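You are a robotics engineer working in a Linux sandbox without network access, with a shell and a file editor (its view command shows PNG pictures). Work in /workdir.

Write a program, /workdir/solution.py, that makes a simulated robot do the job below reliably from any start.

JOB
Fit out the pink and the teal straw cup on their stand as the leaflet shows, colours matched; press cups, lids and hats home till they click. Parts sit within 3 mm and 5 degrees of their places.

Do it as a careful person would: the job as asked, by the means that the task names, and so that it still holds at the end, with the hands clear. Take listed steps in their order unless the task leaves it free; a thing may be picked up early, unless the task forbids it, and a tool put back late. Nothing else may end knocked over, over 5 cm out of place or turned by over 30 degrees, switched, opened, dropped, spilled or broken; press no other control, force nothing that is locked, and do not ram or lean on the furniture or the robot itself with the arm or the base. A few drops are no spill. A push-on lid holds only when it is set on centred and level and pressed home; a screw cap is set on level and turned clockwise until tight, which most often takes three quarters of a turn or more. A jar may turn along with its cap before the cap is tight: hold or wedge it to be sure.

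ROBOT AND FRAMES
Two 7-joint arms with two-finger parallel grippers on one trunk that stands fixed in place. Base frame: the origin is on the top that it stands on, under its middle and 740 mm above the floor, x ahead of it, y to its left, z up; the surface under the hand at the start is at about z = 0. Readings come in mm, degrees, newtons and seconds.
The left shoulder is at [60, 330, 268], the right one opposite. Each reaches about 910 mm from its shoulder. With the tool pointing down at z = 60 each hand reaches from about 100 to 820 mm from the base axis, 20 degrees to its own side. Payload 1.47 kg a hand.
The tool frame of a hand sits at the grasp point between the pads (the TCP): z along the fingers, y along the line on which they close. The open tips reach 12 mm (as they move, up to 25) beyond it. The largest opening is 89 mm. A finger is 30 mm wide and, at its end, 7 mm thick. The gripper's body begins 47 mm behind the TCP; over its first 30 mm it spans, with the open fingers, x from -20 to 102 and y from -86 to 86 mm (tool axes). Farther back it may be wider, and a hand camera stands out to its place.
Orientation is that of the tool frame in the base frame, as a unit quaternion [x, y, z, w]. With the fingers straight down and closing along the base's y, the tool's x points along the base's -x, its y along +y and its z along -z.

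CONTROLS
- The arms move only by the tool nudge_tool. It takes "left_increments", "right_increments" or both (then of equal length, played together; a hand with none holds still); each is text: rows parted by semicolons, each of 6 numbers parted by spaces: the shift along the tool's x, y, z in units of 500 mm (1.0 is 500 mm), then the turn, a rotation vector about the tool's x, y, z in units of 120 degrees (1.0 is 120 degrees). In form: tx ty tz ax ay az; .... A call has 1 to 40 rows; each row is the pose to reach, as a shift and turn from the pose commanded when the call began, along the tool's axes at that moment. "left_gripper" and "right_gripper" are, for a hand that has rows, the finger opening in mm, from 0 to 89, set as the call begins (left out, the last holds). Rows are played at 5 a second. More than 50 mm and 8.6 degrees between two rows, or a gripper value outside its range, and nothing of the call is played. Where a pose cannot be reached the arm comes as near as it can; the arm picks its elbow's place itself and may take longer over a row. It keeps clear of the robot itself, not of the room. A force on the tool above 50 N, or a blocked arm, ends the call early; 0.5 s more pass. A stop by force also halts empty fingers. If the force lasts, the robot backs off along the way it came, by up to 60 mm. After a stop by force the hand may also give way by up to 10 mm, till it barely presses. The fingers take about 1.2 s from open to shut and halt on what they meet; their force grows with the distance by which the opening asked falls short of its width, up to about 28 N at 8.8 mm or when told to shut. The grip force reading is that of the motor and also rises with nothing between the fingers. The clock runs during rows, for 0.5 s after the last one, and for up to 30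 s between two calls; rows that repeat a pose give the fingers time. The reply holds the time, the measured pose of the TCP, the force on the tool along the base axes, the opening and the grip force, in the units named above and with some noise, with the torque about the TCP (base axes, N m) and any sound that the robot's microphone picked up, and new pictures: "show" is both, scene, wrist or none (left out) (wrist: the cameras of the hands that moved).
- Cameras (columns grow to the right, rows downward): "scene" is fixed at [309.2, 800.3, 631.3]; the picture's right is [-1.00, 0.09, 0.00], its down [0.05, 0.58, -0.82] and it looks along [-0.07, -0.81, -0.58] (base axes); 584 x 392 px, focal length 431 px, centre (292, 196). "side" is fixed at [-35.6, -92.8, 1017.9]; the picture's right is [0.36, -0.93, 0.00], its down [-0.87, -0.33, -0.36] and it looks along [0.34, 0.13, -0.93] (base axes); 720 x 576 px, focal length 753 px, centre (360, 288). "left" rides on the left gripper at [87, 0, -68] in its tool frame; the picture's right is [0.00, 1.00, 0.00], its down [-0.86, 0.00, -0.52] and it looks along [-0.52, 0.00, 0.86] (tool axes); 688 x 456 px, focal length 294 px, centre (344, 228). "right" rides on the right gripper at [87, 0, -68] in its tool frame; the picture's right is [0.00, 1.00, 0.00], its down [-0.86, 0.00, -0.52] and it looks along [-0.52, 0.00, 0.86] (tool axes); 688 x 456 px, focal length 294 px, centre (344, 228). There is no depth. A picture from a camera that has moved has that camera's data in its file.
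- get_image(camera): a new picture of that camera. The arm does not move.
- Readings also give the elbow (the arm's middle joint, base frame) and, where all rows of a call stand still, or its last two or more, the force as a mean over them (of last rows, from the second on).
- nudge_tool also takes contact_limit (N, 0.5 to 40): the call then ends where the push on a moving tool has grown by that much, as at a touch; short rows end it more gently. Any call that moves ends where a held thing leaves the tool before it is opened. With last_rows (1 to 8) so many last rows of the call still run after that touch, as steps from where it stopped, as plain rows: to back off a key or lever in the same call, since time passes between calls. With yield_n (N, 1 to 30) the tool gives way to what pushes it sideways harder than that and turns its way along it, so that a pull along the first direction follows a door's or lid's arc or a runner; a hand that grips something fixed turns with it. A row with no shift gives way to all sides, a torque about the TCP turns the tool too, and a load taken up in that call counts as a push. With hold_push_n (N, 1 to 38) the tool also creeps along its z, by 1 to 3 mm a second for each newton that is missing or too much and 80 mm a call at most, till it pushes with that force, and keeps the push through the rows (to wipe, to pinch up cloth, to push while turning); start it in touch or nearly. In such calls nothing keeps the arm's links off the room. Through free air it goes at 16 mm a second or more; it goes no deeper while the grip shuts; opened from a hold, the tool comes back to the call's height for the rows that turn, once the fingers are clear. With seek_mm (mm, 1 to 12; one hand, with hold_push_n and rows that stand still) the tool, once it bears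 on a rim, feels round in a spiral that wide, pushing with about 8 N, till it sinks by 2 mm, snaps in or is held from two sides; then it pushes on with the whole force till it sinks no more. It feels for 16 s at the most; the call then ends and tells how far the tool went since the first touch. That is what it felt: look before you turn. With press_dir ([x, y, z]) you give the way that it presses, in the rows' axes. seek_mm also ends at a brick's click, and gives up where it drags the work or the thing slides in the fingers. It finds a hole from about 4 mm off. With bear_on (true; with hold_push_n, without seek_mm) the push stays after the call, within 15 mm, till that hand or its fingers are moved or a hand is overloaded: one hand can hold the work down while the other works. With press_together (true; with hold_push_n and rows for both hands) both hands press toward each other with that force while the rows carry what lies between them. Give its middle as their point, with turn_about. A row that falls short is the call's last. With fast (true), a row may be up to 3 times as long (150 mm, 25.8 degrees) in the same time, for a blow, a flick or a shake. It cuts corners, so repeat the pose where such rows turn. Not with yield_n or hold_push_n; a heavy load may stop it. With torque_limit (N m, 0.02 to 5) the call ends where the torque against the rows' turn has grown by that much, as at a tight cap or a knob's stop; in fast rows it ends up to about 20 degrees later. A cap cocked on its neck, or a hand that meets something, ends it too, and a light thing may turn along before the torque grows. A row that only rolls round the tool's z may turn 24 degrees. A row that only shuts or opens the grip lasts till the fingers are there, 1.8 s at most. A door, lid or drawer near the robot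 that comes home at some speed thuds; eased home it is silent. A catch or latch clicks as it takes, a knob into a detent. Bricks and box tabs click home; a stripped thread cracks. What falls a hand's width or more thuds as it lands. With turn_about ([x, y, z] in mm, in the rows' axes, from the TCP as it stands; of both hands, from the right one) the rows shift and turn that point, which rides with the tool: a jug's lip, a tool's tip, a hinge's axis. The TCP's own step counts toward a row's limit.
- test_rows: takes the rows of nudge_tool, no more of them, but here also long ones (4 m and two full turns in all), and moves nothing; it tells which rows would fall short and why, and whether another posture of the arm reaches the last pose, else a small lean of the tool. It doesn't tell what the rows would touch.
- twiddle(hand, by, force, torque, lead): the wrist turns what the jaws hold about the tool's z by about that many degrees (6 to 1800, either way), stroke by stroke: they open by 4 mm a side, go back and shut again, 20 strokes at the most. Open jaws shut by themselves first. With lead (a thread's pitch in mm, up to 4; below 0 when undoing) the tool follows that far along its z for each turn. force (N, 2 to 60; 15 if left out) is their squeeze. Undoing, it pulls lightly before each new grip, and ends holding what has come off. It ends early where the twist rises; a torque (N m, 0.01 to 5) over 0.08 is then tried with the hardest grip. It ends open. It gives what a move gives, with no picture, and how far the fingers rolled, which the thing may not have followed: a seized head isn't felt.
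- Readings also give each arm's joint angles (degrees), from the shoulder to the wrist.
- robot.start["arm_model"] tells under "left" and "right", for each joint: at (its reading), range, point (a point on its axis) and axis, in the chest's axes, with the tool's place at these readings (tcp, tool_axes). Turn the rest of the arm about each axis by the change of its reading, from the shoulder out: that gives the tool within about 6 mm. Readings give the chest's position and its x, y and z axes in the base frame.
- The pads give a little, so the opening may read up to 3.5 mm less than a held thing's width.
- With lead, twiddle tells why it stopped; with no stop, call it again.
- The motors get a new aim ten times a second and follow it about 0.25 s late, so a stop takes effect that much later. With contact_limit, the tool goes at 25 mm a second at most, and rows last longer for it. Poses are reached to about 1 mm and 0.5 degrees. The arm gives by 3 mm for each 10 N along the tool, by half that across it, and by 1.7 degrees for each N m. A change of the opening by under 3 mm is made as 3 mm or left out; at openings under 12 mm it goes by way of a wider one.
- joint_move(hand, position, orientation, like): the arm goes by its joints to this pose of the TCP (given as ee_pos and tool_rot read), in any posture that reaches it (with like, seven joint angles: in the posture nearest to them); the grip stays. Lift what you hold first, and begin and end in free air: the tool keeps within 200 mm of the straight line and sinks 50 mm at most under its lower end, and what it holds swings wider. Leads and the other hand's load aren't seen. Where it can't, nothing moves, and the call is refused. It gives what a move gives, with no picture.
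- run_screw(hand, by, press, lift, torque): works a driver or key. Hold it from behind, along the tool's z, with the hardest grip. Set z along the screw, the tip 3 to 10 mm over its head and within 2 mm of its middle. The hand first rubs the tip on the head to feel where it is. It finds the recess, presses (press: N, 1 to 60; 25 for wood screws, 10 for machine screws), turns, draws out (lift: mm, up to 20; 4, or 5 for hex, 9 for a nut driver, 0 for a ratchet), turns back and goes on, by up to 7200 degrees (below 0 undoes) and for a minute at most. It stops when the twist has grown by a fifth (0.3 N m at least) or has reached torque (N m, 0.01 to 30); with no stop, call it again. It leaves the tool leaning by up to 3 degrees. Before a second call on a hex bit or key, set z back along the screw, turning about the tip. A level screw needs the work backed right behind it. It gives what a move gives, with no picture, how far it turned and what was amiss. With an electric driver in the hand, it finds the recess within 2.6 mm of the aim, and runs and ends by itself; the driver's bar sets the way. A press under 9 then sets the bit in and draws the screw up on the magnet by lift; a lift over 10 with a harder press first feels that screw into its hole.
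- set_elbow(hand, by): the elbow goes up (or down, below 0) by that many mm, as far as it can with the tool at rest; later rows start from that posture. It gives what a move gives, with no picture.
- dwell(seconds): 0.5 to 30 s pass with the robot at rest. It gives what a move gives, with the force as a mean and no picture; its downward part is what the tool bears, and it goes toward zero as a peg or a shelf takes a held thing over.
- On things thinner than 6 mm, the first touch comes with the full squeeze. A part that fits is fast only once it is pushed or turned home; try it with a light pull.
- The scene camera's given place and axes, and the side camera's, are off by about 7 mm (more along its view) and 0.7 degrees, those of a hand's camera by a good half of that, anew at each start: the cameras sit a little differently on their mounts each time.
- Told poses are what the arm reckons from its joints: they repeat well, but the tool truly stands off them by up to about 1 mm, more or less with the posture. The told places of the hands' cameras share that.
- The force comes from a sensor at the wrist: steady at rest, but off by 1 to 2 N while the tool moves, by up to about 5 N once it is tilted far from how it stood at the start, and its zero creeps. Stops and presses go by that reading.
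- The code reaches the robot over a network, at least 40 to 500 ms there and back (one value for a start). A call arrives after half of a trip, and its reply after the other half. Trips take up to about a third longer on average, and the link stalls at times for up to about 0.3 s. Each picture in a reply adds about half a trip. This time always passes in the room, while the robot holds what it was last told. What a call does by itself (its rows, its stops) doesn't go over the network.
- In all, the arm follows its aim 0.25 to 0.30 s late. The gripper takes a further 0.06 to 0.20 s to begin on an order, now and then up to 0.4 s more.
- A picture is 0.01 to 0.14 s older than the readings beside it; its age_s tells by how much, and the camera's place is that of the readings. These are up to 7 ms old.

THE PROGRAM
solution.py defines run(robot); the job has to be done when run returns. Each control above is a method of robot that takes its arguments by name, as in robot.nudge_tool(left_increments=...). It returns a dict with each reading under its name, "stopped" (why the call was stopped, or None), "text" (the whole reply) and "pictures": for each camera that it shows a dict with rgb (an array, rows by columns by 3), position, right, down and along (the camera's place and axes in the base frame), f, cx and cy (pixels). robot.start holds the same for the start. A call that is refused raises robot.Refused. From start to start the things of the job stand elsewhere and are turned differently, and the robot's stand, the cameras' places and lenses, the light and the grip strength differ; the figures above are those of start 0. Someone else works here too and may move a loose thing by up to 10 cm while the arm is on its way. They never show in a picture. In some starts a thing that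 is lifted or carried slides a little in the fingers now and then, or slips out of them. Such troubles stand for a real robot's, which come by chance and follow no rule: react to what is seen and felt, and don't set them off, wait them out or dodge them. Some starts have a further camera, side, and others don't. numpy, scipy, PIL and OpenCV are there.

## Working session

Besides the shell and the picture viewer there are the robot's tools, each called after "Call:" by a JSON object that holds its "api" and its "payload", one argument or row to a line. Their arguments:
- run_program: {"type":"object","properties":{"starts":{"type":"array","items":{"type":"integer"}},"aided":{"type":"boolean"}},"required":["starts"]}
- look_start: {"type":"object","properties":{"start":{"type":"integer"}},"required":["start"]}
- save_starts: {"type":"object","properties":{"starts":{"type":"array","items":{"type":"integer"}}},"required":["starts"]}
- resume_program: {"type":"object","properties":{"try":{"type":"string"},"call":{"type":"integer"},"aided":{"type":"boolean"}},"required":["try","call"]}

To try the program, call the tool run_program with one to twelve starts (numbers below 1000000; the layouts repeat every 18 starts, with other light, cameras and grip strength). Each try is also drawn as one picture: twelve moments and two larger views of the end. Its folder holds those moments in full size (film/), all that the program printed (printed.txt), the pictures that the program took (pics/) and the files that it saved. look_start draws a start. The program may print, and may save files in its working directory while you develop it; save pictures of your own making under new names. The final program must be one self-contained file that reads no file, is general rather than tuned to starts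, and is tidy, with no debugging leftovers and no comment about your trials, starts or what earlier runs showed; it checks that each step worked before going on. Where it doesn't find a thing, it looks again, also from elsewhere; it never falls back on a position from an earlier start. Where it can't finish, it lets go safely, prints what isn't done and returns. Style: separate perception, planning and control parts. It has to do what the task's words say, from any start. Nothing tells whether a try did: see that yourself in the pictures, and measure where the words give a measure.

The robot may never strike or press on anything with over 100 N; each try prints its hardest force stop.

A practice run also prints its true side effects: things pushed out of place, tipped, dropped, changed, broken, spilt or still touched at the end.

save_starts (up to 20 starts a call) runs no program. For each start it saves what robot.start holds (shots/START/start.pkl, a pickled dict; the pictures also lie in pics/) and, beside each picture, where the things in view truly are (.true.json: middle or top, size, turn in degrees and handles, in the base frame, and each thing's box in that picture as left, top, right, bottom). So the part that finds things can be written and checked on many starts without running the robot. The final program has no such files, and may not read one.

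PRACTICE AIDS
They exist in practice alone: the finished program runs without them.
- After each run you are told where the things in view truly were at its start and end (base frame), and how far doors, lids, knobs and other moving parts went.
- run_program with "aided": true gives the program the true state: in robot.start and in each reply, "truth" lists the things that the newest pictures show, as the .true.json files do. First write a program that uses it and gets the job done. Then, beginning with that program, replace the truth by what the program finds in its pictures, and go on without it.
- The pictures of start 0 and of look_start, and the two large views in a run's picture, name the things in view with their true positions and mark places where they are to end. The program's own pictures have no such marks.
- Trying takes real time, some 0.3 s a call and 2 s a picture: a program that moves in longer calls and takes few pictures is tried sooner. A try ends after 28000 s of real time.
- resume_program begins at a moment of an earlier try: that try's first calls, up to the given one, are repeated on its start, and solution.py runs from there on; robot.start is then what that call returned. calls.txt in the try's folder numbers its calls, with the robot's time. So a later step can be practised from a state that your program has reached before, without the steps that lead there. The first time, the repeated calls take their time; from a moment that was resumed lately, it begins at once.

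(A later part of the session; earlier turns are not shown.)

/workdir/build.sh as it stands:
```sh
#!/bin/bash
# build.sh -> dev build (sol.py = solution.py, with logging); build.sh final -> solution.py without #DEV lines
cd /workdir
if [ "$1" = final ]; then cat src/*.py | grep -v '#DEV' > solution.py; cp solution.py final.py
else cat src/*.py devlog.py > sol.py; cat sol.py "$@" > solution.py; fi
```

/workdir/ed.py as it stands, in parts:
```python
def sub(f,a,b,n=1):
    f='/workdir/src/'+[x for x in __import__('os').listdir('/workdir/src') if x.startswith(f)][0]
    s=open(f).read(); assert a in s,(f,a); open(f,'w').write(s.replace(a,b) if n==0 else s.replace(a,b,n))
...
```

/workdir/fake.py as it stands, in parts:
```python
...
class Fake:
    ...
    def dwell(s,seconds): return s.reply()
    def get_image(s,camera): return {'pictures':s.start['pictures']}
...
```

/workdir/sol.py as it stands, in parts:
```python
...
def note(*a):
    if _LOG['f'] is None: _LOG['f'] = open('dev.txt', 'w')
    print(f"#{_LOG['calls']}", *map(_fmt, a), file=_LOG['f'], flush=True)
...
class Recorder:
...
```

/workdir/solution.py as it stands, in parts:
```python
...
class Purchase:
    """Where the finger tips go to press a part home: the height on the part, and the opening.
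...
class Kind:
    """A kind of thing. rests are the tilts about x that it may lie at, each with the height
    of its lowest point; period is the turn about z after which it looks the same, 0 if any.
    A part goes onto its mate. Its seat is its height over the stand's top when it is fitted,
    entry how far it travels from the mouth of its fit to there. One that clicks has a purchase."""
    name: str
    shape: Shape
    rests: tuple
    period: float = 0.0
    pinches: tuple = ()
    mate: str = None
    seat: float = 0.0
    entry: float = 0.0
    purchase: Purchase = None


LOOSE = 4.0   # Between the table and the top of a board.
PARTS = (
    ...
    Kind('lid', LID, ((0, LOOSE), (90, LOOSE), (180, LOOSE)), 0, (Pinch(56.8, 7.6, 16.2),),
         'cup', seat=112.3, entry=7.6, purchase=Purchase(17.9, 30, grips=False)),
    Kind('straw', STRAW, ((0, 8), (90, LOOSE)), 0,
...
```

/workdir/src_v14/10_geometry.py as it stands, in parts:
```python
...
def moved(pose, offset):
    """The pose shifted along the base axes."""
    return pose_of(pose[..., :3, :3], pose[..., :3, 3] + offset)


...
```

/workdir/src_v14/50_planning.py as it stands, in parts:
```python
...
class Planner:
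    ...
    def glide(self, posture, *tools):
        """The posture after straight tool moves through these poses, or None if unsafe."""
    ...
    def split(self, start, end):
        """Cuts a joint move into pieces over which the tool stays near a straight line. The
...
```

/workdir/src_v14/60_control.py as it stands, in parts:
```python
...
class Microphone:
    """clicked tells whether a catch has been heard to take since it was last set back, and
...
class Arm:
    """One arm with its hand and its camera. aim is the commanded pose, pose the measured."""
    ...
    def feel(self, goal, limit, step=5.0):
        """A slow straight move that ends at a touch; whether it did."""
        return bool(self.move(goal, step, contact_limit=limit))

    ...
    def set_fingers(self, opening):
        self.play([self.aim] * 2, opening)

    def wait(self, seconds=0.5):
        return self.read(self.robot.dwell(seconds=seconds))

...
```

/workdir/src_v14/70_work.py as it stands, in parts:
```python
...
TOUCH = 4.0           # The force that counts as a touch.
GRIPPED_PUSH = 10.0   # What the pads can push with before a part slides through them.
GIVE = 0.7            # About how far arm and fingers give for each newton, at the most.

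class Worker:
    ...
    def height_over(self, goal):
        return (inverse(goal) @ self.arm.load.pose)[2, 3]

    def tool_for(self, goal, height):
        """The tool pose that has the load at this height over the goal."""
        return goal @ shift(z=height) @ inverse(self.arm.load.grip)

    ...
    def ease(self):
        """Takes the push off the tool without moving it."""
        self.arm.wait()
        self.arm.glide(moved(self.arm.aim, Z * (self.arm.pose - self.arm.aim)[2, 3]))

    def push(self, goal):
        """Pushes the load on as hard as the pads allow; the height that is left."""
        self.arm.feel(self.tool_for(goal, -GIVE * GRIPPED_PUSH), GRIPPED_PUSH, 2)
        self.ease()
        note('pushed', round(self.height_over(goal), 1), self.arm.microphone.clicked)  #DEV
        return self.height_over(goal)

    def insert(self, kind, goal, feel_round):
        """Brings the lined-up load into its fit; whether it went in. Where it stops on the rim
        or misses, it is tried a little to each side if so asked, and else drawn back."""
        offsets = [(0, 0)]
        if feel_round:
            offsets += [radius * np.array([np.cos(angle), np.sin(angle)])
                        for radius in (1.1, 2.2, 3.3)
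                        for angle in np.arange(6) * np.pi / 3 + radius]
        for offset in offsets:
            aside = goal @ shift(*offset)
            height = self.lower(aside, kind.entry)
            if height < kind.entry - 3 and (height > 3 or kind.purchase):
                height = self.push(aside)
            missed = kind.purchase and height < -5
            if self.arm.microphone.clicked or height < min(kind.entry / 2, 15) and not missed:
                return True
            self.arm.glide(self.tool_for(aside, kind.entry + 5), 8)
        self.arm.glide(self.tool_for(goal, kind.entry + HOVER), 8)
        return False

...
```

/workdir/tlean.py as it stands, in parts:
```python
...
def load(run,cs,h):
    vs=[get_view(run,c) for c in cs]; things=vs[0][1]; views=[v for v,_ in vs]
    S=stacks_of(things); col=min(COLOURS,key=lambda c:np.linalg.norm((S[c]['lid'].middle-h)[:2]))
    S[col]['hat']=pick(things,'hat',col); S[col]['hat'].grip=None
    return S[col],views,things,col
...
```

```bash
cd /workdir && python - <<'EOF'
import pickle,base64
st=pickle.load(open('shots/%d/start.pkl'%(447%18),'rb'))
M=base64.b64encode(pickle.dumps({'arm_model':st['arm_model'],'chest position':st['chest position']}))
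open('x6.py','w').write('''
def run(robot):
    st = pickle.loads(__import__('base64').b64decode(MODEL))
    robot = Recorder(robot); robot.start = {**robot.dwell(seconds=0.5), **st}
    mic = Microphone()
    arm = Arm(robot, 'right', mic)
    def lid():
        r = robot.get_image(camera='left')
        print([(t['centre'], t['tilt']) for t in r['truth'] if 'pink' in t['name'] and t['name'].split()[-1] in ('lid',)], mic.clicked, arm.pose[:3, 3].round(1), arm.force)
    lid()
    z0 = arm.aim
    for force in (13, 16, 19):
        arm.feel(moved(z0, -Z * (GIVE * force + 1.5)), force, 2); lid()
        arm.wait(); lid()
        arm.glide(moved(arm.aim, Z * (arm.pose - arm.aim)[2, 3]))
        if mic.clicked: break
    arm.set_fingers(68); lid()
MODEL=%r
'''%M)
EOF
./build.sh x6.py
```

```text
(no output)
```

Call:
{"api": "resume_program", "payload": {
  "try": "049_start447",
  "call": 341,
  "aided": true
}}

```text
start 447: the program ran to its end; ended at 671 s after 9 calls; force stops 0; side effects: none; picture: runs/052_start447/film.png
truly, at the start (base frame, mm): white cup stand middle [336.0, 60.0, 13.0], turned -177.0 degrees; pink cup boot middle [231.0, -74.0, 21.0], turned -12.0 degrees; pink handle ring middle [413.0, -120.0, 40.0], turned -90.0 degrees; pink straw middle [418.0, -260.0, 91.0], turned -90.0 degrees; snowflake charm middle [238.0, -170.0, 21.0], turned -90.0 degrees; teal cup boot middle [231.0, 279.0, 21.0], turned -53.0 degrees; teal handle ring middle [419.0, 328.0, 40.0], turned -91.0 degrees; teal straw middle [426.0, 467.0, 91.0], turned -91.0 degrees; snowflake charm middle [245.0, 380.0, 21.0], turned -91.0 degrees; pink glitter cup middle [360.0, -234.0, 35.0], turned 68.0 degrees; pink cup lid middle [315.0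, -96.0, 17.0], turned 82.0 degrees; pink straw hat middle [315.0, -34.0, 7.0], turned 134.0 degrees; teal glitter cup middle [364.0, 457.0, 35.0], turned 160.0 degrees; teal cup lid middle [329.0, 349.0, 17.0], turned -91.0 degrees; teal straw hat middle [219.0, 431.0, 15.0], turned 160.0 degrees; pink parts board middle [328.0, -170.0, 32.0], turned -90.0 degrees
truly, at the end (base frame, mm): white cup stand middle [336.0, 60.0, 13.0], turned -177.0 degrees; pink cup boot middle [404.0, 63.0, 29.0], turned 34.0 degrees; pink handle ring middle [404.0, 62.0, 100.0], turned 2.0 degrees; pink straw middle [418.0, -260.0, 91.0], turned -90.0 degrees; snowflake charm middle [238.0, -170.0, 21.0], turned -90.0 degrees; teal cup boot middle [269.0, 56.0, 29.0], turned -65.0 degrees; teal handle ring middle [270.0, 56.0, 100.0], turned -177.0 degrees; teal straw middle [426.0, 467.0, 91.0], turned -91.0 degrees; snowflake charm middle [245.0, 380.0, 21.0], turned -91.0 degrees; pink glitter cup middle [404.0, 63.0, 78.0], turned 28.0 degrees; pink cup lid middle [404.0, 63.0, 136.0], turned 99.0 degrees; pink straw hat middle [315.0, -34.0, 7.0], turned 134.0 degrees; teal glitter cup middle [269.0, 56.0, 78.0], turned -20.0 degrees; teal cup lid middle [329.0, 349.0, 17.0], turned -91.0 degrees; teal straw hat middle [219.0, 431.0, 15.0], turned 160.0 degrees; leaflet middle [589.0, 148.0, 133.0], turned -89.0 degrees
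[([404.0, 64.0, 138.0], 1)] False [404.7  63.3 157.2] [ 0.2 -0.2  2.2]
[([405.0, 64.0, 137.0], 1)] True [405.3  63.4 155.4] [-0.2 -0.1  0.8]
[([404.0, 64.0, 137.0], 1)] True [404.9  63.1 155.4] [ 0.7  0.4 -0.2]
[([404.0, 63.0, 136.0], 0)] True [404.7  62.8 155.3] [ 0.2  0.2 -0.5]
```

```bash
cd /workdir && grep -n "GRIPPED_PUSH\|self.push(\|\.push(" src/*.py && python - <<'EOF'
from ed import *
sub('20','''    entry how far it travels from the mouth of its fit to there. One that clicks has a purchase."""''',
'''    entry how far it travels from the mouth of its fit to there. pushes are the forces that it is
    pushed in with, in turn, while the pads hold it. One that clicks has a purchase."""''')
sub('20','''    purchase: Purchase = None

''','''    purchase: Purchase = None
    pushes: tuple = (10,)

''')
sub('20','''         'cup', seat=112.3, entry=7.6, purchase=Purchase(17.9, 30, grips=False)),''',
'''         'cup', seat=112.3, entry=7.6, purchase=Purchase(17.9, 30, grips=False),
         pushes=(10, 13, 16)),''')
sub('70','''GRIPPED_PUSH = 10.0   # What the pads can push with before a part slides through them.
''','')
sub('70','''    def push(self, goal):
        """Pushes the load on as hard as the pads allow; the height that is left."""
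        self.arm.feel(self.tool_for(goal, -GIVE * GRIPPED_PUSH), GRIPPED_PUSH, 2)
        self.ease()
        note('pushed', round(self.height_over(goal), 1), self.arm.microphone.clicked)  #DEV
''','''    def push(self, goal, forces):
        """Pushes the load on with one force after the other, as long as it resists and has
        not clicked; the height that is left."""
        for force in forces:
            resists = self.arm.feel(self.tool_for(goal, -GIVE * force), force, 2)
            self.ease()
            note('pushed', round(self.height_over(goal), 1), self.arm.microphone.clicked)  #DEV
            if self.arm.microphone.clicked or not resists:
                break
''')
sub('70','height = self.push(aside)','height = self.push(aside, kind.pushes)')
EOF
sed -n 1,10p src/70_work.py; ./build.sh final && python chk.py; diff final_v14.py solution.py
```

```text
src/70_work.py:5:GRIPPED_PUSH = 10.0   # What the pads can push with before a part slides through them.
src/70_work.py:155:        self.arm.feel(self.tool_for(goal, -GIVE * GRIPPED_PUSH), GRIPPED_PUSH, 2)
src/70_work.py:172:                height = self.push(aside)


SURVEY_HEIGHT = 380.0
TOUCH = 4.0           # The force that counts as a touch.
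GIVE = 0.7            # About how far arm and fingers give for each newton, at the most.


class Worker:
    """Moves one arm safely about the world, to look, to take parts and to fit them."""

lines 3065 long []
unused []
unbound set()
396c396,397
<     entry how far it travels from the mouth of its fit to there. One that clicks has a purchase."""
---
>     entry how far it travels from the mouth of its fit to there. pushes are the forces that it is
>     pushed in with, in turn, while the pads hold it. One that clicks has a purchase."""
405a407
>     pushes: tuple = (10,)
420c422,423
<          'cup', seat=112.3, entry=7.6, purchase=Purchase(17.9, 30, grips=False)),
---
>          'cup', seat=112.3, entry=7.6, purchase=Purchase(17.9, 30, grips=False),
>          pushes=(10, 13, 16)),
2372d2374
< GRIPPED_PUSH = 10.0   # What the pads can push with before a part slides through them.
2516,2519c2518,2525
<     def push(self, goal):
<         """Pushes the load on as hard as the pads allow; the height that is left."""
<         self.arm.feel(self.tool_for(goal, -GIVE * GRIPPED_PUSH), GRIPPED_PUSH, 2)
<         self.ease()
---
>     def push(self, goal, forces):
>         """Pushes the load on with one force after the other, as long as it resists and has
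>         not clicked; the height that is left."""
>         for force in forces:
>             resists = self.arm.feel(self.tool_for(goal, -GIVE * force), force, 2)
>             self.ease()
>             if self.arm.microphone.clicked or not resists:
>                 break
2534c2540
<                 height = self.push(aside)
---
>                 height = self.push(aside, kind.pushes)
```

```bash
cd /workdir && cp -r src src_v15 && cp solution.py final_v15.py
```

```text
(no output)
```

Call:
{"api": "run_program", "payload": {
  "starts": [455,456,457,458,459,460,461,462,463,464]
}}

```text
start 455: the program ran to its end; ended at 1443 s after 633 calls; force stops 0; side effects: none; picture: runs/053_start455/film.png
truly, at the start (base frame, mm): white cup stand middle [378.0, 102.0, 13.0], turned -92.0 degrees; pink cup boot middle [228.0, -106.0, 21.0], turned 24.0 degrees; pink handle ring middle [410.0, -162.0, 40.0], turned -96.0 degrees; pink straw middle [401.0, -302.0, 91.0], turned -96.0 degrees; snowflake charm middle [231.0, -195.0, 21.0], turned -96.0 degrees; teal cup boot middle [217.0, 453.0, 21.0], turned 32.0 degrees; teal handle ring middle [415.0, 332.0, 40.0], turned -89.0 degrees; teal straw middle [418.0, 472.0, 91.0], turned -89.0 degrees; snowflake charm middle [239.0, 380.0, 21.0], turned -89.0 degrees; pink glitter cup middle [308.0, -251.0, 35.0], turned -179.0 degrees; pink cup lid middle [336.0, -162.0, 17.0], turned 176.0 degrees; pink straw hat middle [207.0, -237.0, 16.0], turned -11.0 degrees; teal glitter cup middle [305.0, 397.0, 35.0], turned 179.0 degrees; teal cup lid middle [244.0, 269.0, 17.0], turned -83.0 degrees; teal straw hat middle [412.0, 430.0, 15.0], turned 4.0 degrees; leaflet middle [602.0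, 48.0, 133.0], turned -90.0 degrees
truly, at the end (base frame, mm): white cup stand middle [378.0, 102.0, 13.0], turned -92.0 degrees; pink cup boot middle [381.0, 170.0, 29.0], turned -67.0 degrees; pink handle ring middle [382.0, 171.0, 100.0], turned 88.0 degrees; pink straw middle [382.0, 170.0, 113.0], turned -23.0 degrees; snowflake charm middle [382.0, 171.0, 149.0], turned -151.0 degrees; teal cup boot middle [376.0, 34.0, 29.0], turned -15.0 degrees; teal handle ring middle [376.0, 34.0, 100.0], turned -92.0 degrees; teal straw middle [376.0, 33.0, 113.0], turned -152.0 degrees; snowflake charm middle [376.0, 33.0, 149.0], turned -93.0 degrees; pink glitter cup middle [381.0, 170.0, 78.0], turned 170.0 degrees; pink cup lid middle [381.0, 170.0, 136.0], turned 160.0 degrees; pink straw hat middle [381.0, 170.0, 199.0], turned -41.0 degrees; teal glitter cup middle [376.0, 34.0, 78.0], turned 47.0 degrees; teal cup lid middle [376.0, 34.0, 136.0], turned -100.0 degrees; teal straw hat middle [376.0, 33.0, 199.0], turned 80.0 degrees; teal parts board middle [329.0, 381.0, 32.0], turned -89.0 degrees

start 456: the program ran to its end; ended at 1362 s after 630 calls; force stops 0; side effects: none; picture: runs/053_start456/film.png
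truly, at the start (base frame, mm): white cup stand middle [327.0, -56.0, 13.0], turned 176.0 degrees; pink cup boot middle [243.0, -195.0, 21.0], turned -90.0 degrees; pink handle ring middle [413.0, -220.0, 40.0], turned -90.0 degrees; pink straw middle [418.0, -360.0, 91.0], turned -90.0 degrees; snowflake charm middle [238.0, -270.0, 21.0], turned -90.0 degrees; teal cup boot middle [258.0, 152.0, 20.0], turned -54.0 degrees; teal handle ring middle [378.0, 161.0, 31.0], turned 17.0 degrees; teal straw middle [383.0, 385.0, 91.0], turned -85.0 degrees; snowflake charm middle [211.0, 280.0, 21.0], turned -85.0 degrees; pink glitter cup middle [333.0, -345.0, 66.0], turned -90.0 degrees; pink cup lid middle [332.0, -219.0, 17.0], turned 119.0 degrees; pink straw hat middle [400.0, -316.0, 16.0], turned 106.0 degrees; teal glitter cup middle [287.0, 335.0, 35.0], turned -69.0 degrees; teal cup lid middle [299.0, 257.0, 17.0], turned -85.0 degrees; teal straw hat middle [397.0, 332.0, 15.0], turned 23.0 degrees; leaflet middle [585.0, 18.0, 133.0], turned -95.0 degrees
truly, at the end (base frame, mm): white cup stand middle [327.0, -56.0, 13.0], turned 176.0 degrees; pink cup boot middle [395.0, -61.0, 29.0], turned -79.0 degrees; pink handle ring middle [395.0, -61.0, 100.0], turned -4.0 degrees; pink straw middle [395.0, -61.0, 113.0], turned -44.0 degrees; snowflake charm middle [395.0, -61.0, 149.0], turned -124.0 degrees; teal cup boot middle [259.0, -51.0, 29.0], turned -95.0 degrees; teal handle ring middle [258.0, -51.0, 100.0], turned -5.0 degrees; teal straw middle [259.0, -51.0, 113.0], turned -149.0 degrees; snowflake charm middle [259.0, -51.0, 149.0], turned 116.0 degrees; pink glitter cup middle [395.0, -61.0, 78.0], turned -48.0 degrees; pink cup lid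 middle [395.0, -61.0, 136.0], turned 161.0 degrees; pink straw hat middle [395.0, -61.0, 199.0], turned -47.0 degrees; teal glitter cup middle [259.0, -51.0, 78.0], turned 47.0 degrees; teal cup lid middle [259.0, -51.0, 136.0], turned 134.0 degrees; teal straw hat middle [259.0, -52.0, 199.0], turned 49.0 degrees; pink parts board middle [328.0, -270.0, 32.0], turned -90.0 degrees

start 457: the program ran to its end; ended at 1375 s after 678 calls; force stops 0; side effects: none; picture: runs/053_start457/film.png
truly, at the start (base frame, mm): white cup stand middle [231.0, 37.0, 13.0], turned -161.0 degrees; pink cup boot middle [183.0, -136.0, 21.0], turned 11.0 degrees; pink handle ring middle [376.0, -170.0, 40.0], turned -89.0 degrees; pink straw middle [383.0, -310.0, 91.0], turned -89.0 degrees; snowflake charm middle [202.0, -222.0, 21.0], turned -89.0 degrees; teal cup boot middle [193.0, 255.0, 21.0], turned -90.0 degrees; teal handle ring middle [363.0, 280.0, 40.0], turned -90.0 degrees; teal straw middle [368.0, 420.0, 91.0], turned -90.0 degrees; snowflake charm middle [188.0, 330.0, 21.0], turned -90.0 degrees; pink glitter cup middle [297.0, -296.0, 66.0], turned -89.0 degrees; pink cup lid middle [286.0, -191.0, 17.0], turned -89.0 degrees; pink straw hat middle [242.0, -274.0, 16.0], turned 91.0 degrees; teal glitter cup middle [279.0, 378.0, 35.0], turned -54.0 degrees; teal cup lid middle [273.0, 300.0, 17.0], turned -90.0 degrees; teal straw hat middle [144.0, 406.0, 7.0], turned 138.0 degrees; leaflet middle [553.0, -3.0, 133.0], turned -88.0 degrees
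truly, at the end (base frame, mm): white cup stand middle [231.0, 37.0, 13.0], turned -161.0 degrees; pink cup boot middle [296.0, 60.0, 29.0], turned -30.0 degrees; pink handle ring middle [296.0, 59.0, 100.0], turned 19.0 degrees; pink straw middle [296.0, 60.0, 113.0], turned -39.0 degrees; snowflake charm middle [296.0, 60.0, 149.0], turned -102.0 degrees; teal cup boot middle [168.0, 14.0, 29.0], turned -56.0 degrees; teal handle ring middle [167.0, 14.0, 100.0], turned -160.0 degrees; teal straw middle [168.0, 15.0, 113.0], turned -175.0 degrees; snowflake charm middle [168.0, 14.0, 149.0], turned -160.0 degrees; pink glitter cup middle [296.0, 60.0, 78.0], turned -11.0 degrees; pink cup lid middle [296.0, 60.0, 136.0], turned -25.0 degrees; pink straw hat middle [296.0, 60.0, 199.0], turned -82.0 degrees; teal glitter cup middle [168.0, 14.0, 78.0], turned -11.0 degrees; teal cup lid middle [168.0, 14.0, 136.0], turned -145.0 degrees; teal straw hat middle [169.0, 14.0, 199.0], turned -31.0 degrees; pink parts board middle [292.0, -221.0, 32.0], turned -89.0 degrees
Setback at the teal cup: the cup is not seen where it was.
Setback at the teal cup: the cup has moved.

start 458: the program ran to its end; ended at 1238 s after 678 calls; force stops 0; side effects: none; picture: runs/053_start458/film.png
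truly, at the start (base frame, mm): white cup stand middle [286.0, -16.0, 13.0], turned 176.0 degrees; pink cup boot middle [209.0, -252.0, 21.0], turned -89.0 degrees; pink handle ring middle [380.0, -274.0, 40.0], turned -89.0 degrees; pink straw middle [387.0, -414.0, 91.0], turned -89.0 degrees; snowflake charm middle [205.0, -327.0, 21.0], turned -89.0 degrees; teal cup boot middle [196.0, 132.0, 20.0], turned 29.0 degrees; teal handle ring middle [413.0, 180.0, 40.0], turned -90.0 degrees; teal straw middle [418.0, 320.0, 91.0], turned -90.0 degrees; snowflake charm middle [238.0, 230.0, 21.0], turned -90.0 degrees; pink glitter cup middle [293.0, -363.0, 35.0], turned -42.0 degrees; pink cup lid middle [288.0, -244.0, 17.0], turned -14.0 degrees; pink straw hat middle [223.0, -379.0, 16.0], turned 141.0 degrees; teal glitter cup middle [360.0, 305.0, 35.0], turned 168.0 degrees; teal cup lid middle [323.0, 200.0, 17.0], turned -90.0 degrees; teal straw hat middle [215.0, 312.0, 15.0], turned 60.0 degrees; leaflet middle [605.0, 28.0, 133.0], turned -87.0 degrees
truly, at the end (base frame, mm): white cup stand middle [286.0, -16.0, 13.0], turned 176.0 degrees; pink cup boot middle [354.0, -20.0, 29.0], turned -77.0 degrees; pink handle ring middle [354.0, -20.0, 100.0], turned -4.0 degrees; pink straw middle [355.0, -20.0, 113.0], turned -18.0 degrees; snowflake charm middle [354.0, -20.0, 149.0], turned -63.0 degrees; teal cup boot middle [219.0, -12.0, 29.0], turned 21.0 degrees; teal handle ring middle [219.0, -12.0, 100.0], turned 175.0 degrees; teal straw middle [219.0, -13.0, 113.0], turned -152.0 degrees; snowflake charm middle [219.0, -12.0, 149.0], turned -63.0 degrees; pink glitter cup middle [354.0, -20.0, 78.0], turned 175.0 degrees; pink cup lid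 middle [354.0, -20.0, 136.0], turned -32.0 degrees; pink straw hat middle [354.0, -20.0, 199.0], turned -103.0 degrees; teal glitter cup middle [219.0, -12.0, 78.0], turned -27.0 degrees; teal cup lid middle [219.0, -12.0, 136.0], turned -124.0 degrees; teal straw hat middle [219.0, -12.0, 199.0], turned 6.0 degrees; pink parts board middle [295.0, -326.0, 32.0], turned -89.0 degrees
Setback at the pink cup: the cup is not where it was.

start 459: the program ran to its end; ended at 1118 s after 644 calls; force stops 0; side effects: none; picture: runs/053_start459/film.png
truly, at the start (base frame, mm): white cup stand middle [361.0, 59.0, 13.0], turned 91.0 degrees; pink cup boot middle [254.0, -141.0, 21.0], turned -92.0 degrees; pink handle ring middle [423.0, -171.0, 40.0], turned -92.0 degrees; pink straw middle [424.0, -311.0, 91.0], turned -92.0 degrees; snowflake charm middle [247.0, -216.0, 21.0], turned -92.0 degrees; teal cup boot middle [345.0, 335.0, 21.0], turned 179.0 degrees; teal handle ring middle [420.0, 280.0, 40.0], turned -94.0 degrees; teal straw middle [434.0, 420.0, 91.0], turned -94.0 degrees; snowflake charm middle [249.0, 341.0, 21.0], turned -94.0 degrees; pink glitter cup middle [340.0, -293.0, 66.0], turned -92.0 degrees; pink cup lid middle [339.0, -162.0, 17.0], turned 75.0 degrees; pink straw hat middle [319.0, -234.0, 16.0], turned 60.0 degrees; teal glitter cup middle [348.0, 410.0, 66.0], turned -94.0 degrees; teal cup lid middle [323.0, 237.0, 17.0], turned 166.0 degrees; teal straw hat middle [211.0, 236.0, 15.0], turned 164.0 degrees; pink parts board middle [337.0, -218.0, 32.0], turned -92.0 degrees
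truly, at the end (base frame, mm): white cup stand middle [361.0, 59.0, 13.0], turned 91.0 degrees; pink cup boot middle [364.0, -10.0, 29.0], turned -106.0 degrees; pink handle ring middle [364.0, -10.0, 100.0], turned -88.0 degrees; pink straw middle [364.0, -9.0, 113.0], turned -45.0 degrees; snowflake charm middle [363.0, -10.0, 149.0], turned -87.0 degrees; teal cup boot middle [360.0, 126.0, 29.0], turned -180.0 degrees; teal handle ring middle [361.0, 126.0, 100.0], turned -89.0 degrees; teal straw middle [360.0, 126.0, 113.0], turned -140.0 degrees; snowflake charm middle [361.0, 126.0, 149.0], turned -149.0 degrees; pink glitter cup middle [364.0, -10.0, 78.0], turned -45.0 degrees; pink cup lid middle [364.0, -10.0, 136.0], turned 107.0 degrees; pink straw hat middle [363.0, -10.0, 199.0], turned -36.0 degrees; teal glitter cup middle [360.0, 126.0, 78.0], turned -139.0 degrees; teal cup lid middle [360.0, 126.0, 136.0], turned 122.0 degrees; teal straw hat middle [361.0, 126.0, 199.0], turned 37.0 degrees; teal parts board middle [338.0, 336.0, 32.0], turned -94.0 degrees

start 460: the program ran to its end; ended at 1117 s after 636 calls; force stops 0; side effects: none; picture: runs/053_start460/film.png
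truly, at the start (base frame, mm): white cup stand middle [323.0, 103.0, 13.0], turned -166.0 degrees; pink cup boot middle [253.0, -101.0, 21.0], turned -91.0 degrees; pink handle ring middle [423.0, -129.0, 40.0], turned -91.0 degrees; pink straw middle [425.0, -269.0, 91.0], turned -91.0 degrees; snowflake charm middle [247.0, -176.0, 21.0], turned -91.0 degrees; teal cup boot middle [217.0, 258.0, 21.0], turned 177.0 degrees; teal handle ring middle [417.0, 328.0, 40.0], turned -83.0 degrees; teal straw middle [405.0, 467.0, 91.0], turned -83.0 degrees; snowflake charm middle [237.0, 357.0, 21.0], turned -83.0 degrees; pink glitter cup middle [230.0, -253.0, 35.0], turned 15.0 degrees; pink cup lid middle [339.0, -179.0, 17.0], turned -55.0 degrees; pink straw hat middle [344.0, -37.0, 7.0], turned 95.0 degrees; teal glitter cup middle [323.0, 442.0, 66.0], turned -83.0 degrees; teal cup lid middle [309.0, 249.0, 17.0], turned -28.0 degrees; teal straw hat middle [218.0, 397.0, 15.0], turned -100.0 degrees; leaflet middle [588.0, 44.0, 133.0], turned -89.0 degrees
truly, at the end (base frame, mm): white cup stand middle [323.0, 103.0, 13.0], turned -166.0 degrees; pink cup boot middle [389.0, 121.0, 29.0], turned 178.0 degrees; pink handle ring middle [389.0, 120.0, 100.0], turned 15.0 degrees; pink straw middle [389.0, 121.0, 113.0], turned -36.0 degrees; snowflake charm middle [389.0, 121.0, 149.0], turned -166.0 degrees; teal cup boot middle [257.0, 86.0, 29.0], turned 162.0 degrees; teal handle ring middle [258.0, 86.0, 100.0], turned -166.0 degrees; teal straw middle [257.0, 87.0, 113.0], turned -144.0 degrees; snowflake charm middle [257.0, 87.0, 149.0], turned -166.0 degrees; pink glitter cup middle [389.0, 121.0, 78.0], turned -59.0 degrees; pink cup lid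 middle [389.0, 121.0, 136.0], turned -11.0 degrees; pink straw hat middle [389.0, 120.0, 199.0], turned -121.0 degrees; teal glitter cup middle [257.0, 86.0, 78.0], turned -157.0 degrees; teal cup lid middle [257.0, 86.0, 136.0], turned -73.0 degrees; teal straw hat middle [258.0, 87.0, 199.0], turned -23.0 degrees; teal parts board middle [327.0, 367.0, 32.0], turned -83.0 degrees
Setback at the pink cup: the cup has moved.

start 461: the program ran to its end; ended at 1340 s after 630 calls; force stops 0; side effects: none; picture: runs/053_start461/film.png
truly, at the start (base frame, mm): white cup stand middle [274.0, 20.0, 13.0], turned 18.0 degrees; pink cup boot middle [233.0, -188.0, 21.0], turned 145.0 degrees; pink handle ring middle [419.0, -225.0, 40.0], turned -92.0 degrees; pink straw middle [418.0, -365.0, 91.0], turned -92.0 degrees; snowflake charm middle [242.0, -268.0, 21.0], turned -92.0 degrees; teal cup boot middle [259.0, 198.0, 21.0], turned -90.0 degrees; teal handle ring middle [429.0, 223.0, 40.0], turned -90.0 degrees; teal straw middle [435.0, 363.0, 91.0], turned -90.0 degrees; snowflake charm middle [254.0, 273.0, 21.0], turned -90.0 degrees; pink glitter cup middle [333.0, -347.0, 66.0], turned -92.0 degrees; pink cup lid middle [336.0, -219.0, 17.0], turned 10.0 degrees; pink straw hat middle [298.0, -136.0, 11.0], turned 128.0 degrees; teal glitter cup middle [253.0, 339.0, 35.0], turned -47.0 degrees; teal cup lid middle [335.0, 214.0, 17.0], turned -94.0 degrees; teal straw hat middle [439.0, 333.0, 15.0], turned -14.0 degrees; teal parts board middle [344.0, 273.0, 32.0], turned -90.0 degrees
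truly, at the end (base frame, mm): white cup stand middle [274.0, 20.0, 13.0], turned 18.0 degrees; pink cup boot middle [210.0, -1.0, 29.0], turned 132.0 degrees; pink handle ring middle [210.0, -1.0, 100.0], turned 18.0 degrees; pink straw middle [209.0, 0.0, 113.0], turned -29.0 degrees; snowflake charm middle [209.0, -1.0, 149.0], turned -42.0 degrees; teal cup boot middle [339.0, 42.0, 29.0], turned -100.0 degrees; teal handle ring middle [339.0, 42.0, 100.0], turned -161.0 degrees; teal straw middle [339.0, 42.0, 113.0], turned -133.0 degrees; snowflake charm middle [340.0, 41.0, 149.0], turned -104.0 degrees; pink glitter cup middle [210.0, -1.0, 78.0], turned -44.0 degrees; pink cup lid middle [210.0, -1.0, 136.0], turned 59.0 degrees; pink straw hat middle [210.0, -1.0, 199.0], turned -5.0 degrees; teal glitter cup middle [339.0, 42.0, 78.0], turned -110.0 degrees; teal cup lid middle [339.0, 42.0, 136.0], turned -91.0 degrees; teal straw hat middle [340.0, 41.0, 199.0], turned 116.0 degrees; pink parts board middle [331.0, -272.0, 32.0], turned -92.0 degrees

start 462: the program ran to its end; ended at 1699 s after 815 calls; force stops 0; side effects: none; picture: runs/053_start462/film.png
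truly, at the start (base frame, mm): white cup stand middle [338.0, 5.0, 13.0], turned -90.0 degrees; pink cup boot middle [239.0, -218.0, 21.0], turned -86.0 degrees; pink handle ring middle [347.0, -180.0, 35.0], turned -176.0 degrees; pink straw middle [426.0, -370.0, 91.0], turned -86.0 degrees; snowflake charm middle [240.0, -293.0, 21.0], turned -86.0 degrees; teal cup boot middle [243.0, 205.0, 21.0], turned -90.0 degrees; teal handle ring middle [413.0, 230.0, 40.0], turned -90.0 degrees; teal straw middle [418.0, 370.0, 91.0], turned -90.0 degrees; snowflake charm middle [238.0, 280.0, 21.0], turned -90.0 degrees; pink glitter cup middle [314.0, -341.0, 35.0], turned 142.0 degrees; pink cup lid middle [322.0, -257.0, 17.0], turned -86.0 degrees; pink straw hat middle [395.0, -343.0, 16.0], turned -43.0 degrees; teal glitter cup middle [360.0, 339.0, 35.0], turned -115.0 degrees; teal cup lid middle [331.0, 215.0, 17.0], turned 12.0 degrees; teal straw hat middle [228.0, 331.0, 16.0], turned 161.0 degrees; leaflet middle [594.0, -58.0, 133.0], turned -92.0 degrees
truly, at the end (base frame, mm): white cup stand middle [338.0, 5.0, 13.0], turned -90.0 degrees; pink cup boot middle [338.0, 73.0, 29.0], turned -103.0 degrees; pink handle ring middle [338.0, 72.0, 100.0], turned -91.0 degrees; pink straw middle [339.0, 72.0, 113.0], turned -25.0 degrees; snowflake charm middle [339.0, 73.0, 149.0], turned -90.0 degrees; teal cup boot middle [338.0, -63.0, 29.0], turned -105.0 degrees; teal handle ring middle [338.0, -63.0, 100.0], turned -90.0 degrees; teal straw middle [338.0, -62.0, 113.0], turned -31.0 degrees; snowflake charm middle [338.0, -63.0, 149.0], turned -31.0 degrees; pink glitter cup middle [338.0, 73.0, 78.0], turned -150.0 degrees; pink cup lid middle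 [338.0, 73.0, 136.0], turned -42.0 degrees; pink straw hat middle [338.0, 73.0, 199.0], turned -83.0 degrees; teal glitter cup middle [338.0, -63.0, 78.0], turned 54.0 degrees; teal cup lid middle [338.0, -63.0, 136.0], turned 28.0 degrees; teal straw hat middle [338.0, -63.0, 199.0], turned 162.0 degrees; pink parts board middle [329.0, -286.0, 32.0], turned -86.0 degrees
Setback at the pink cup: the cup is not seen where it was.
Setback at the teal straw: the left arm was stopped: stopped (left hand): the held thing left the tool; the commanded pose is now the measured one.
Setback at the teal straw: the straw slipped out of the fingers.
Setback at the teal straw: the left arm was stopped: stopped (left hand): the held thing left the tool; the commanded pose is now the measured one.

start 463: the program ran to its end; ended at 1493 s after 681 calls; force stops 0; side effects: none; picture: runs/053_start463/film.png
truly, at the start (base frame, mm): white cup stand middle [300.0, -4.0, 13.0], turned 176.0 degrees; pink cup boot middle [224.0, -174.0, 21.0], turned -122.0 degrees; pink handle ring middle [418.0, -227.0, 40.0], turned -98.0 degrees; pink straw middle [404.0, -367.0, 91.0], turned -98.0 degrees; snowflake charm middle [238.0, -253.0, 21.0], turned -98.0 degrees; teal cup boot middle [259.0, 198.0, 21.0], turned -86.0 degrees; teal handle ring middle [427.0, 234.0, 40.0], turned -86.0 degrees; teal straw middle [423.0, 374.0, 91.0], turned -86.0 degrees; snowflake charm middle [250.0, 273.0, 21.0], turned -86.0 degrees; pink glitter cup middle [301.0, -327.0, 35.0], turned -36.0 degrees; pink cup lid middle [327.0, -235.0, 17.0], turned -98.0 degrees; pink straw hat middle [228.0, -327.0, 22.0], turned -98.0 degrees; teal glitter cup middle [340.0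, 353.0, 66.0], turned -86.0 degrees; teal cup lid middle [336.0, 248.0, 17.0], turned -86.0 degrees; teal straw hat middle [205.0, 353.0, 14.0], turned 79.0 degrees; teal parts board middle [339.0, 278.0, 32.0], turned -86.0 degrees
truly, at the end (base frame, mm): white cup stand middle [300.0, -4.0, 13.0], turned 176.0 degrees; pink cup boot middle [368.0, -9.0, 29.0], turned -144.0 degrees; pink handle ring middle [368.0, -9.0, 100.0], turned -5.0 degrees; pink straw middle [369.0, -10.0, 113.0], turned -41.0 degrees; snowflake charm middle [369.0, -9.0, 149.0], turned -125.0 degrees; teal cup boot middle [233.0, 2.0, 29.0], turned -120.0 degrees; teal handle ring middle [233.0, 2.0, 100.0], turned 176.0 degrees; teal straw middle [233.0, 2.0, 113.0], turned -151.0 degrees; snowflake charm middle [233.0, 2.0, 149.0], turned 176.0 degrees; pink glitter cup middle [368.0, -9.0, 78.0], turned -153.0 degrees; pink cup lid middle [368.0, -9.0, 136.0], turned -66.0 degrees; pink straw hat middle [368.0, -10.0, 199.0], turned 61.0 degrees; teal glitter cup middle [233.0, 2.0, 78.0], turned -152.0 degrees; teal cup lid middle [233.0, 2.0, 136.0], turned -151.0 degrees; teal straw hat middle [233.0, 2.0, 199.0], turned 94.0 degrees; pink parts board middle [327.0, -265.0, 32.0], turned -98.0 degrees
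Setback at the pink cup: the cup is not where it was.
Setback at the pink lid: the fingers shut to 47 mm on the lid.
Setback at the pink lid: the lid is not where it was.

start 464: the program ran to its end; ended at 1203 s after 630 calls; force stops 0; side effects: none; picture: runs/053_start464/film.png
truly, at the start (base frame, mm): white cup stand middle [227.0, -34.0, 13.0], turned -21.0 degrees; pink cup boot middle [179.0, -184.0, 19.0], turned -147.0 degrees; pink handle ring middle [352.0, -262.0, 40.0], turned -88.0 degrees; pink straw middle [362.0, -402.0, 91.0], turned -88.0 degrees; snowflake charm middle [179.0, -319.0, 21.0], turned -88.0 degrees; teal cup boot middle [201.0, 130.0, 21.0], turned 43.0 degrees; teal handle ring middle [378.0, 174.0, 40.0], turned -89.0 degrees; teal straw middle [381.0, 314.0, 91.0], turned -89.0 degrees; snowflake charm middle [202.0, 222.0, 21.0], turned -89.0 degrees; pink glitter cup middle [277.0, -390.0, 66.0], turned -88.0 degrees; pink cup lid middle [271.0, -256.0, 17.0], turned 7.0 degrees; pink straw hat middle [333.0, -395.0, 15.0], turned -67.0 degrees; teal glitter cup middle [296.0, 298.0, 66.0], turned -89.0 degrees; teal cup lid middle [297.0, 192.0, 17.0], turned 1.0 degrees; teal straw hat middle [201.0, 297.0, 22.0], turned -89.0 degrees; leaflet middle [574.0, -84.0, 133.0], turned -87.0 degrees
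truly, at the end (base frame, mm): white cup stand middle [227.0, -34.0, 13.0], turned -21.0 degrees; pink cup boot middle [164.0, -10.0, 29.0], turned -157.0 degrees; pink handle ring middle [164.0, -10.0, 100.0], turned -20.0 degrees; pink straw middle [163.0, -11.0, 113.0], turned -40.0 degrees; snowflake charm middle [163.0, -11.0, 149.0], turned -21.0 degrees; teal cup boot middle [290.0, -59.0, 29.0], turned 68.0 degrees; teal handle ring middle [291.0, -58.0, 100.0], turned 159.0 degrees; teal straw middle [291.0, -58.0, 113.0], turned -154.0 degrees; snowflake charm middle [290.0, -59.0, 149.0], turned -81.0 degrees; pink glitter cup middle [164.0, -10.0, 78.0], turned -63.0 degrees; pink cup lid middle [164.0, -10.0, 136.0], turned 122.0 degrees; pink straw hat middle [163.0, -11.0, 199.0], turned 31.0 degrees; teal glitter cup middle [290.0, -59.0, 78.0], turned -155.0 degrees; teal cup lid middle [290.0, -59.0, 136.0], turned -170.0 degrees; teal straw hat middle [290.0, -58.0, 199.0], turned 103.0 degrees; pink parts board middle [269.0, -315.0, 32.0], turned -88.0 degrees
```

View /workdir/runs/053_start462/film.png

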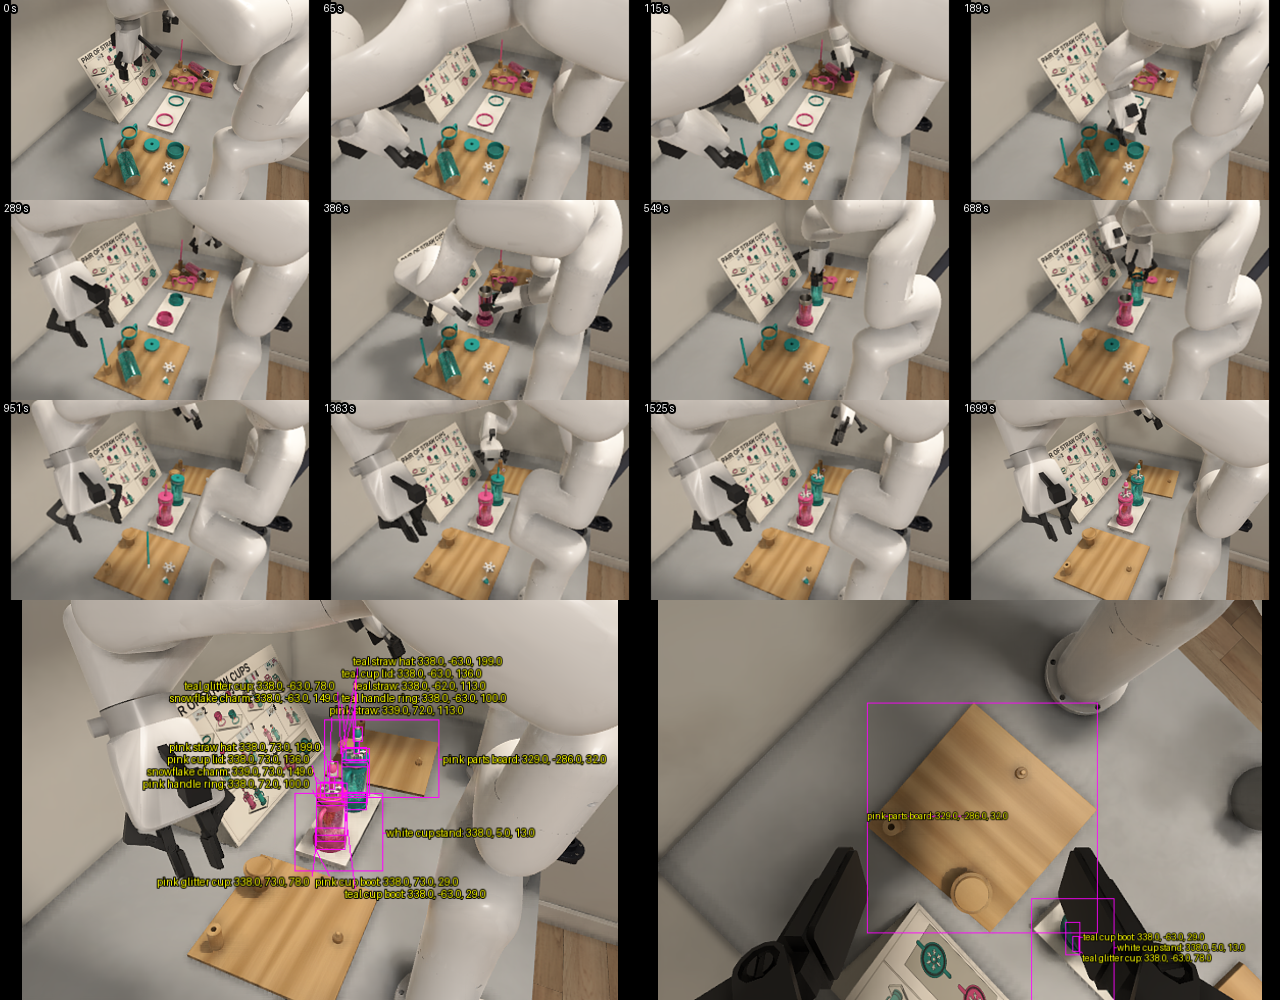

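```bash
cd /workdir; awk '$2>850 && $2<1400' runs/053_start462/calls.txt | awk '{printf "%s:%s:%s ", $1,int($2),substr($4,1,1)}'; echo; ls runs/053_start462/pics/*.png | xargs -n1 basename | awk -F_ '$1>=420' | tr '\n' ' '
```

```text
406:853:n 407:854:n 408:857:j 409:858:j 410:860:j 411:861:d 412:862:g 413:864:n 414:867:j 415:868:d 416:868:g 417:870:d 418:870:g 419:875:n 420:876:d 421:883:n 422:885:n 423:886:n 424:888:d 425:888:g 426:889:d 427:890:g 428:897:j 429:900:n 430:902:j 431:904:j 432:905:d 433:905:g 434:906:t 435:907:d 436:907:g 437:908:n 438:911:n 439:912:d 440:914:n 441:915:d 442:918:n 443:920:n 444:921:j 445:923:j 446:925:j 447:926:d 448:929:n 449:932:j 450:933:d 451:933:g 452:935:j 453:937:j 454:939:n 455:942:j 456:943:d 457:944:g 458:950:j 459:952:j 460:953:d 461:954:g 462:956:j 463:962:j 464:964:d 465:964:g 466:967:j 467:968:d 468:968:g 469:971:j 470:972:d 471:972:g 472:975:j 473:976:d 474:976:g 475:979:j 476:980:j 477:982:d 478:982:g 479:984:j 480:986:d 481:986:g 482:992:j 483:994:d 484:994:g 485:1026:n 486:1029:j 487:1033:j 488:1034:d 489:1034:g 490:1035:t 491:1036:n 492:1038:d 493:1038:g 494:1039:n 495:1042:n 496:1043:d 497:1045:n 498:1046:d 499:1049:n 500:1050:d 501:1052:n 502:1054:n 503:1055:n 504:1057:n 505:1059:j 506:1060:j 507:1062:d 508:1062:g 509:1065:j 510:1070:j 511:1071:d 512:1072:g 513:1079:j 514:1080:d 515:1081:g 516:1083:j 517:1084:d 518:1084:g 519:1086:j 520:1088:d 521:1088:g 522:1090:j 523:1091:d 524:1091:g 525:1099:j 526:1100:d 527:1100:g 528:1102:j 529:1109:j 530:1110:d 531:1111:g 532:1113:j 533:1114:d 534:1115:g 535:1123:j 536:1124:d 537:1124:g 538:1126:j 539:1127:d 540:1128:g 541:1160:n 542:1164:j 543:1166:d 544:1166:g 545:1166:t 546:1168:n 547:1169:d 548:1169:g 549:1171:n 550:1173:n 551:1174:d 552:1176:n 553:1178:d 554:1181:n 555:1182:n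 556:1184:j 557:1186:j 558:1187:j 559:1188:d 560:1191:n 561:1193:j 562:1196:j 563:1197:d 564:1197:g 565:1199:j 566:1201:j 567:1204:j 568:1206:d 569:1206:g 570:1213:j 571:1215:j 572:1216:d 573:1216:g 574:1218:j 575:1225:j 576:1227:d 577:1227:g 578:1228:j 579:1230:d 580:1230:g 581:1232:j 582:1233:d 583:1234:g 584:1236:j 585:1237:d 586:1237:g 587:1238:j 588:1241:j 589:1242:d 590:1242:g 591:1244:j 592:1246:d 593:1246:g 594:1253:j 595:1254:d 596:1254:g 597:1287:n 598:1289:j 599:1291:j 600:1292:d 601:1293:g 602:1293:t 603:1295:n 604:1296:d 605:1296:g 606:1297:n 607:1300:n 608:1301:d 609:1303:n 610:1304:d 611:1307:n 612:1309:n 613:1311:j 614:1312:j 615:1314:j 616:1316:j 617:1317:j 618:1318:d 619:1319:g 620:1324:j 621:1325:n 622:1326:d 623:1327:g 624:1328:d 625:1328:g 626:1332:n 627:1333:d 628:1333:g 629:1335:d 630:1335:g 631:1338:n 632:1340:d 633:1347:n 634:1348:n 635:1350:n 636:1351:d 637:1352:g 638:1353:d 639:1353:g 640:1362:j 641:1366:n 642:1368:n 643:1370:j 644:1372:d 645:1372:g 646:1372:t 647:1374:n 648:1375:d 649:1376:g 650:1377:n 651:1379:n 652:1380:d 653:1382:n 654:1383:d 655:1387:n 656:1388:n 657:1390:j 658:1392:j 659:1393:d 660:1394:g 661:1397:n 
427_left.png 429_right.png 436_right.png 439_right.png 452_right.png 456_right.png 458_left.png 465_right.png 467_left.png 474_left.png 477_left.png 492_left.png 498_right.png 503_left.png 507_right.png 510_right.png 513_right.png 516_right.png 520_left.png 523_left.png 526_left.png 532_left.png 536_left.png 551_left.png 555_right.png 559_right.png 562_right.png 565_right.png 568_right.png 571_right.png 575_left.png 578_left.png 581_left.png 584_left.png 589_left.png 593_left.png 609_left.png 614_right.png 618_left.png 623_right.png 626_right.png 629_right.png 632_right.png 636_left.png 639_left.png 642_left.png 648_left.png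 652_left.png 666_left.png 670_left.png 672_right.png 675_left.png 677_right.png 684_left.png 686_right.png 693_right.png 697_right.png 708_right.png 712_right.png 714_left.png 724_right.png 726_left.png 734_left.png 738_left.png 749_left.png 753_left.png 755_right.png 765_left.png 767_right.png 774_right.png 778_right.png 791_right.png 796_right.png 798_left.png 808_right.png 810_left.png 812_left.png 814_right.png 822_left.png 826_left.png 838_left.png 843_left.png 845_right.png 855_left.png 857_right.png 859_left.png 861_right.png 
```

```bash
cd /workdir && python - <<'EOF'
from PIL import Image, ImageDraw
d='runs/053_start462/pics/'
names=['477_left','492_left','503_left','520_left','523_left','526_left','532_left','536_left','551_left','575_left','584_left','589_left','593_left','609_left','648_left','652_left']
W,H=400,265
M=Image.new('RGB',(W*4,H*4))
for i,n in enumerate(names):
    im=Image.open(d+n+'.png').resize((W,H)); ImageDraw.Draw(im).text((4,4),n,fill='yellow'); M.paste(im,(i%4*W,i//4*H))
M.save('v/m462.png')
EOF
grep -n "def seize" -A32 src/70_work.py; grep -n "def check_load" -A22 src/70_work.py; grep -n "def still_holds" -A10 src/70_work.py
```

```text
72:    def seize(self, part, grasp):
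73-        """From the stand-off: round the part, shut on it and lift it."""
74-        arm, tool = self.arm, part.pose @ grasp.hold
75-        stand_off = tool @ shift(z=-STAND_OFF)
76-        arm.glide(tool @ shift(z=5 - STAND_OFF))
77-        if arm.feel(tool, TOUCH + 1):
78-            short = np.linalg.norm(arm.pose[:3, 3] - tool[:3, 3])
79-            if short > 2.5:
80-                arm.glide(stand_off, 10)
81-                raise Mishap(f'the fingers met something {short:.0f} mm short of the {part.name}')
82-            arm.glide(arm.aim @ shift(z=-1))
83-        arm.wait()
84-        grip, self.pinch = inverse(arm.pose) @ part.pose, grasp.pinch
85-        arm.set_fingers(max(grasp.pinch.width - 10, 0))
86-        if not self.still_holds():
87-            width = arm.width
88-            arm.set_fingers(grasp.opening)
89-            arm.glide(stand_off, 10)
90-            raise Mishap(f'the fingers shut to {width:.0f} mm on the {part.name}')
91-        arm.load, part.grip = part, grip
92-        if arm.feel(moved(arm.aim, Z * 60), 14):
93-            self.let_go()
94-            raise Mishap(f'the {part.name} does not come free')
95-
96-    def shove(self, part):
97-        """Pushes a part out of a nook with the shut fingers."""
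98-        arm = self.arm
99-        self.open_up(0)
100-        way = self.travel(shoves(self.planner, part))
101-        end = arm.chain.tool(way.last_posture)[0]
102-        note('shove', part, (end - way.tool)[:3, 3], degrees_between(end[:3, 2], -Z))  #DEV
103-        self.descend(replace(way, tool=moved(way.tool, Z * 25)))
104-        if not arm.feel(way.tool, TOUCH):
116:    def check_load(self):
117-        if not self.holds():
118-            raise Mishap(f'the {self.arm.load.name} slipped out of the fingers')
119-
120-    def deliveries(self, goals, entry, pinch=None):
121-        """Ways to bring the load, held as it is, over one of the goals."""
122-        planner = GraspPlanner(self.planner, self.arm.load, pinch or self.pinch, goals, entry)
123-        return planner.deliveries(inverse(self.arm.load.grip), least=-1.0)
124-
125-    def ways_to_rest(self):
126-        """Ways to bring the load over a place to put it down; at worst, leaning as it does."""
127-        where = self.world, self.arm.load, self.arm.side
128-        for goals in () if self.pinch.makeshift else resting_places(*where):
129-            yield from self.deliveries(goals, 0)
130-        yield from self.deliveries(as_it_lies(*where), 0, replace(self.pinch, makeshift=True))
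131-
132-    def height_over(self, goal):
133-        return (inverse(goal) @ self.arm.load.pose)[2, 3]
134-
135-    def tool_for(self, goal, height):
136-        """The tool pose that has the load at this height over the goal."""
137-        return goal @ shift(z=height) @ inverse(self.arm.load.grip)
138-
112:    def still_holds(self):
113-        self.arm.wait()
114-        return self.holds()
115-
116-    def check_load(self):
117-        if not self.holds():
118-            raise Mishap(f'the {self.arm.load.name} slipped out of the fingers')
119-
120-    def deliveries(self, goals, entry, pinch=None):
121-        """Ways to bring the load, held as it is, over one of the goals."""
122-        planner = GraspPlanner(self.planner, self.arm.load, pinch or self.pinch, goals, entry)
```

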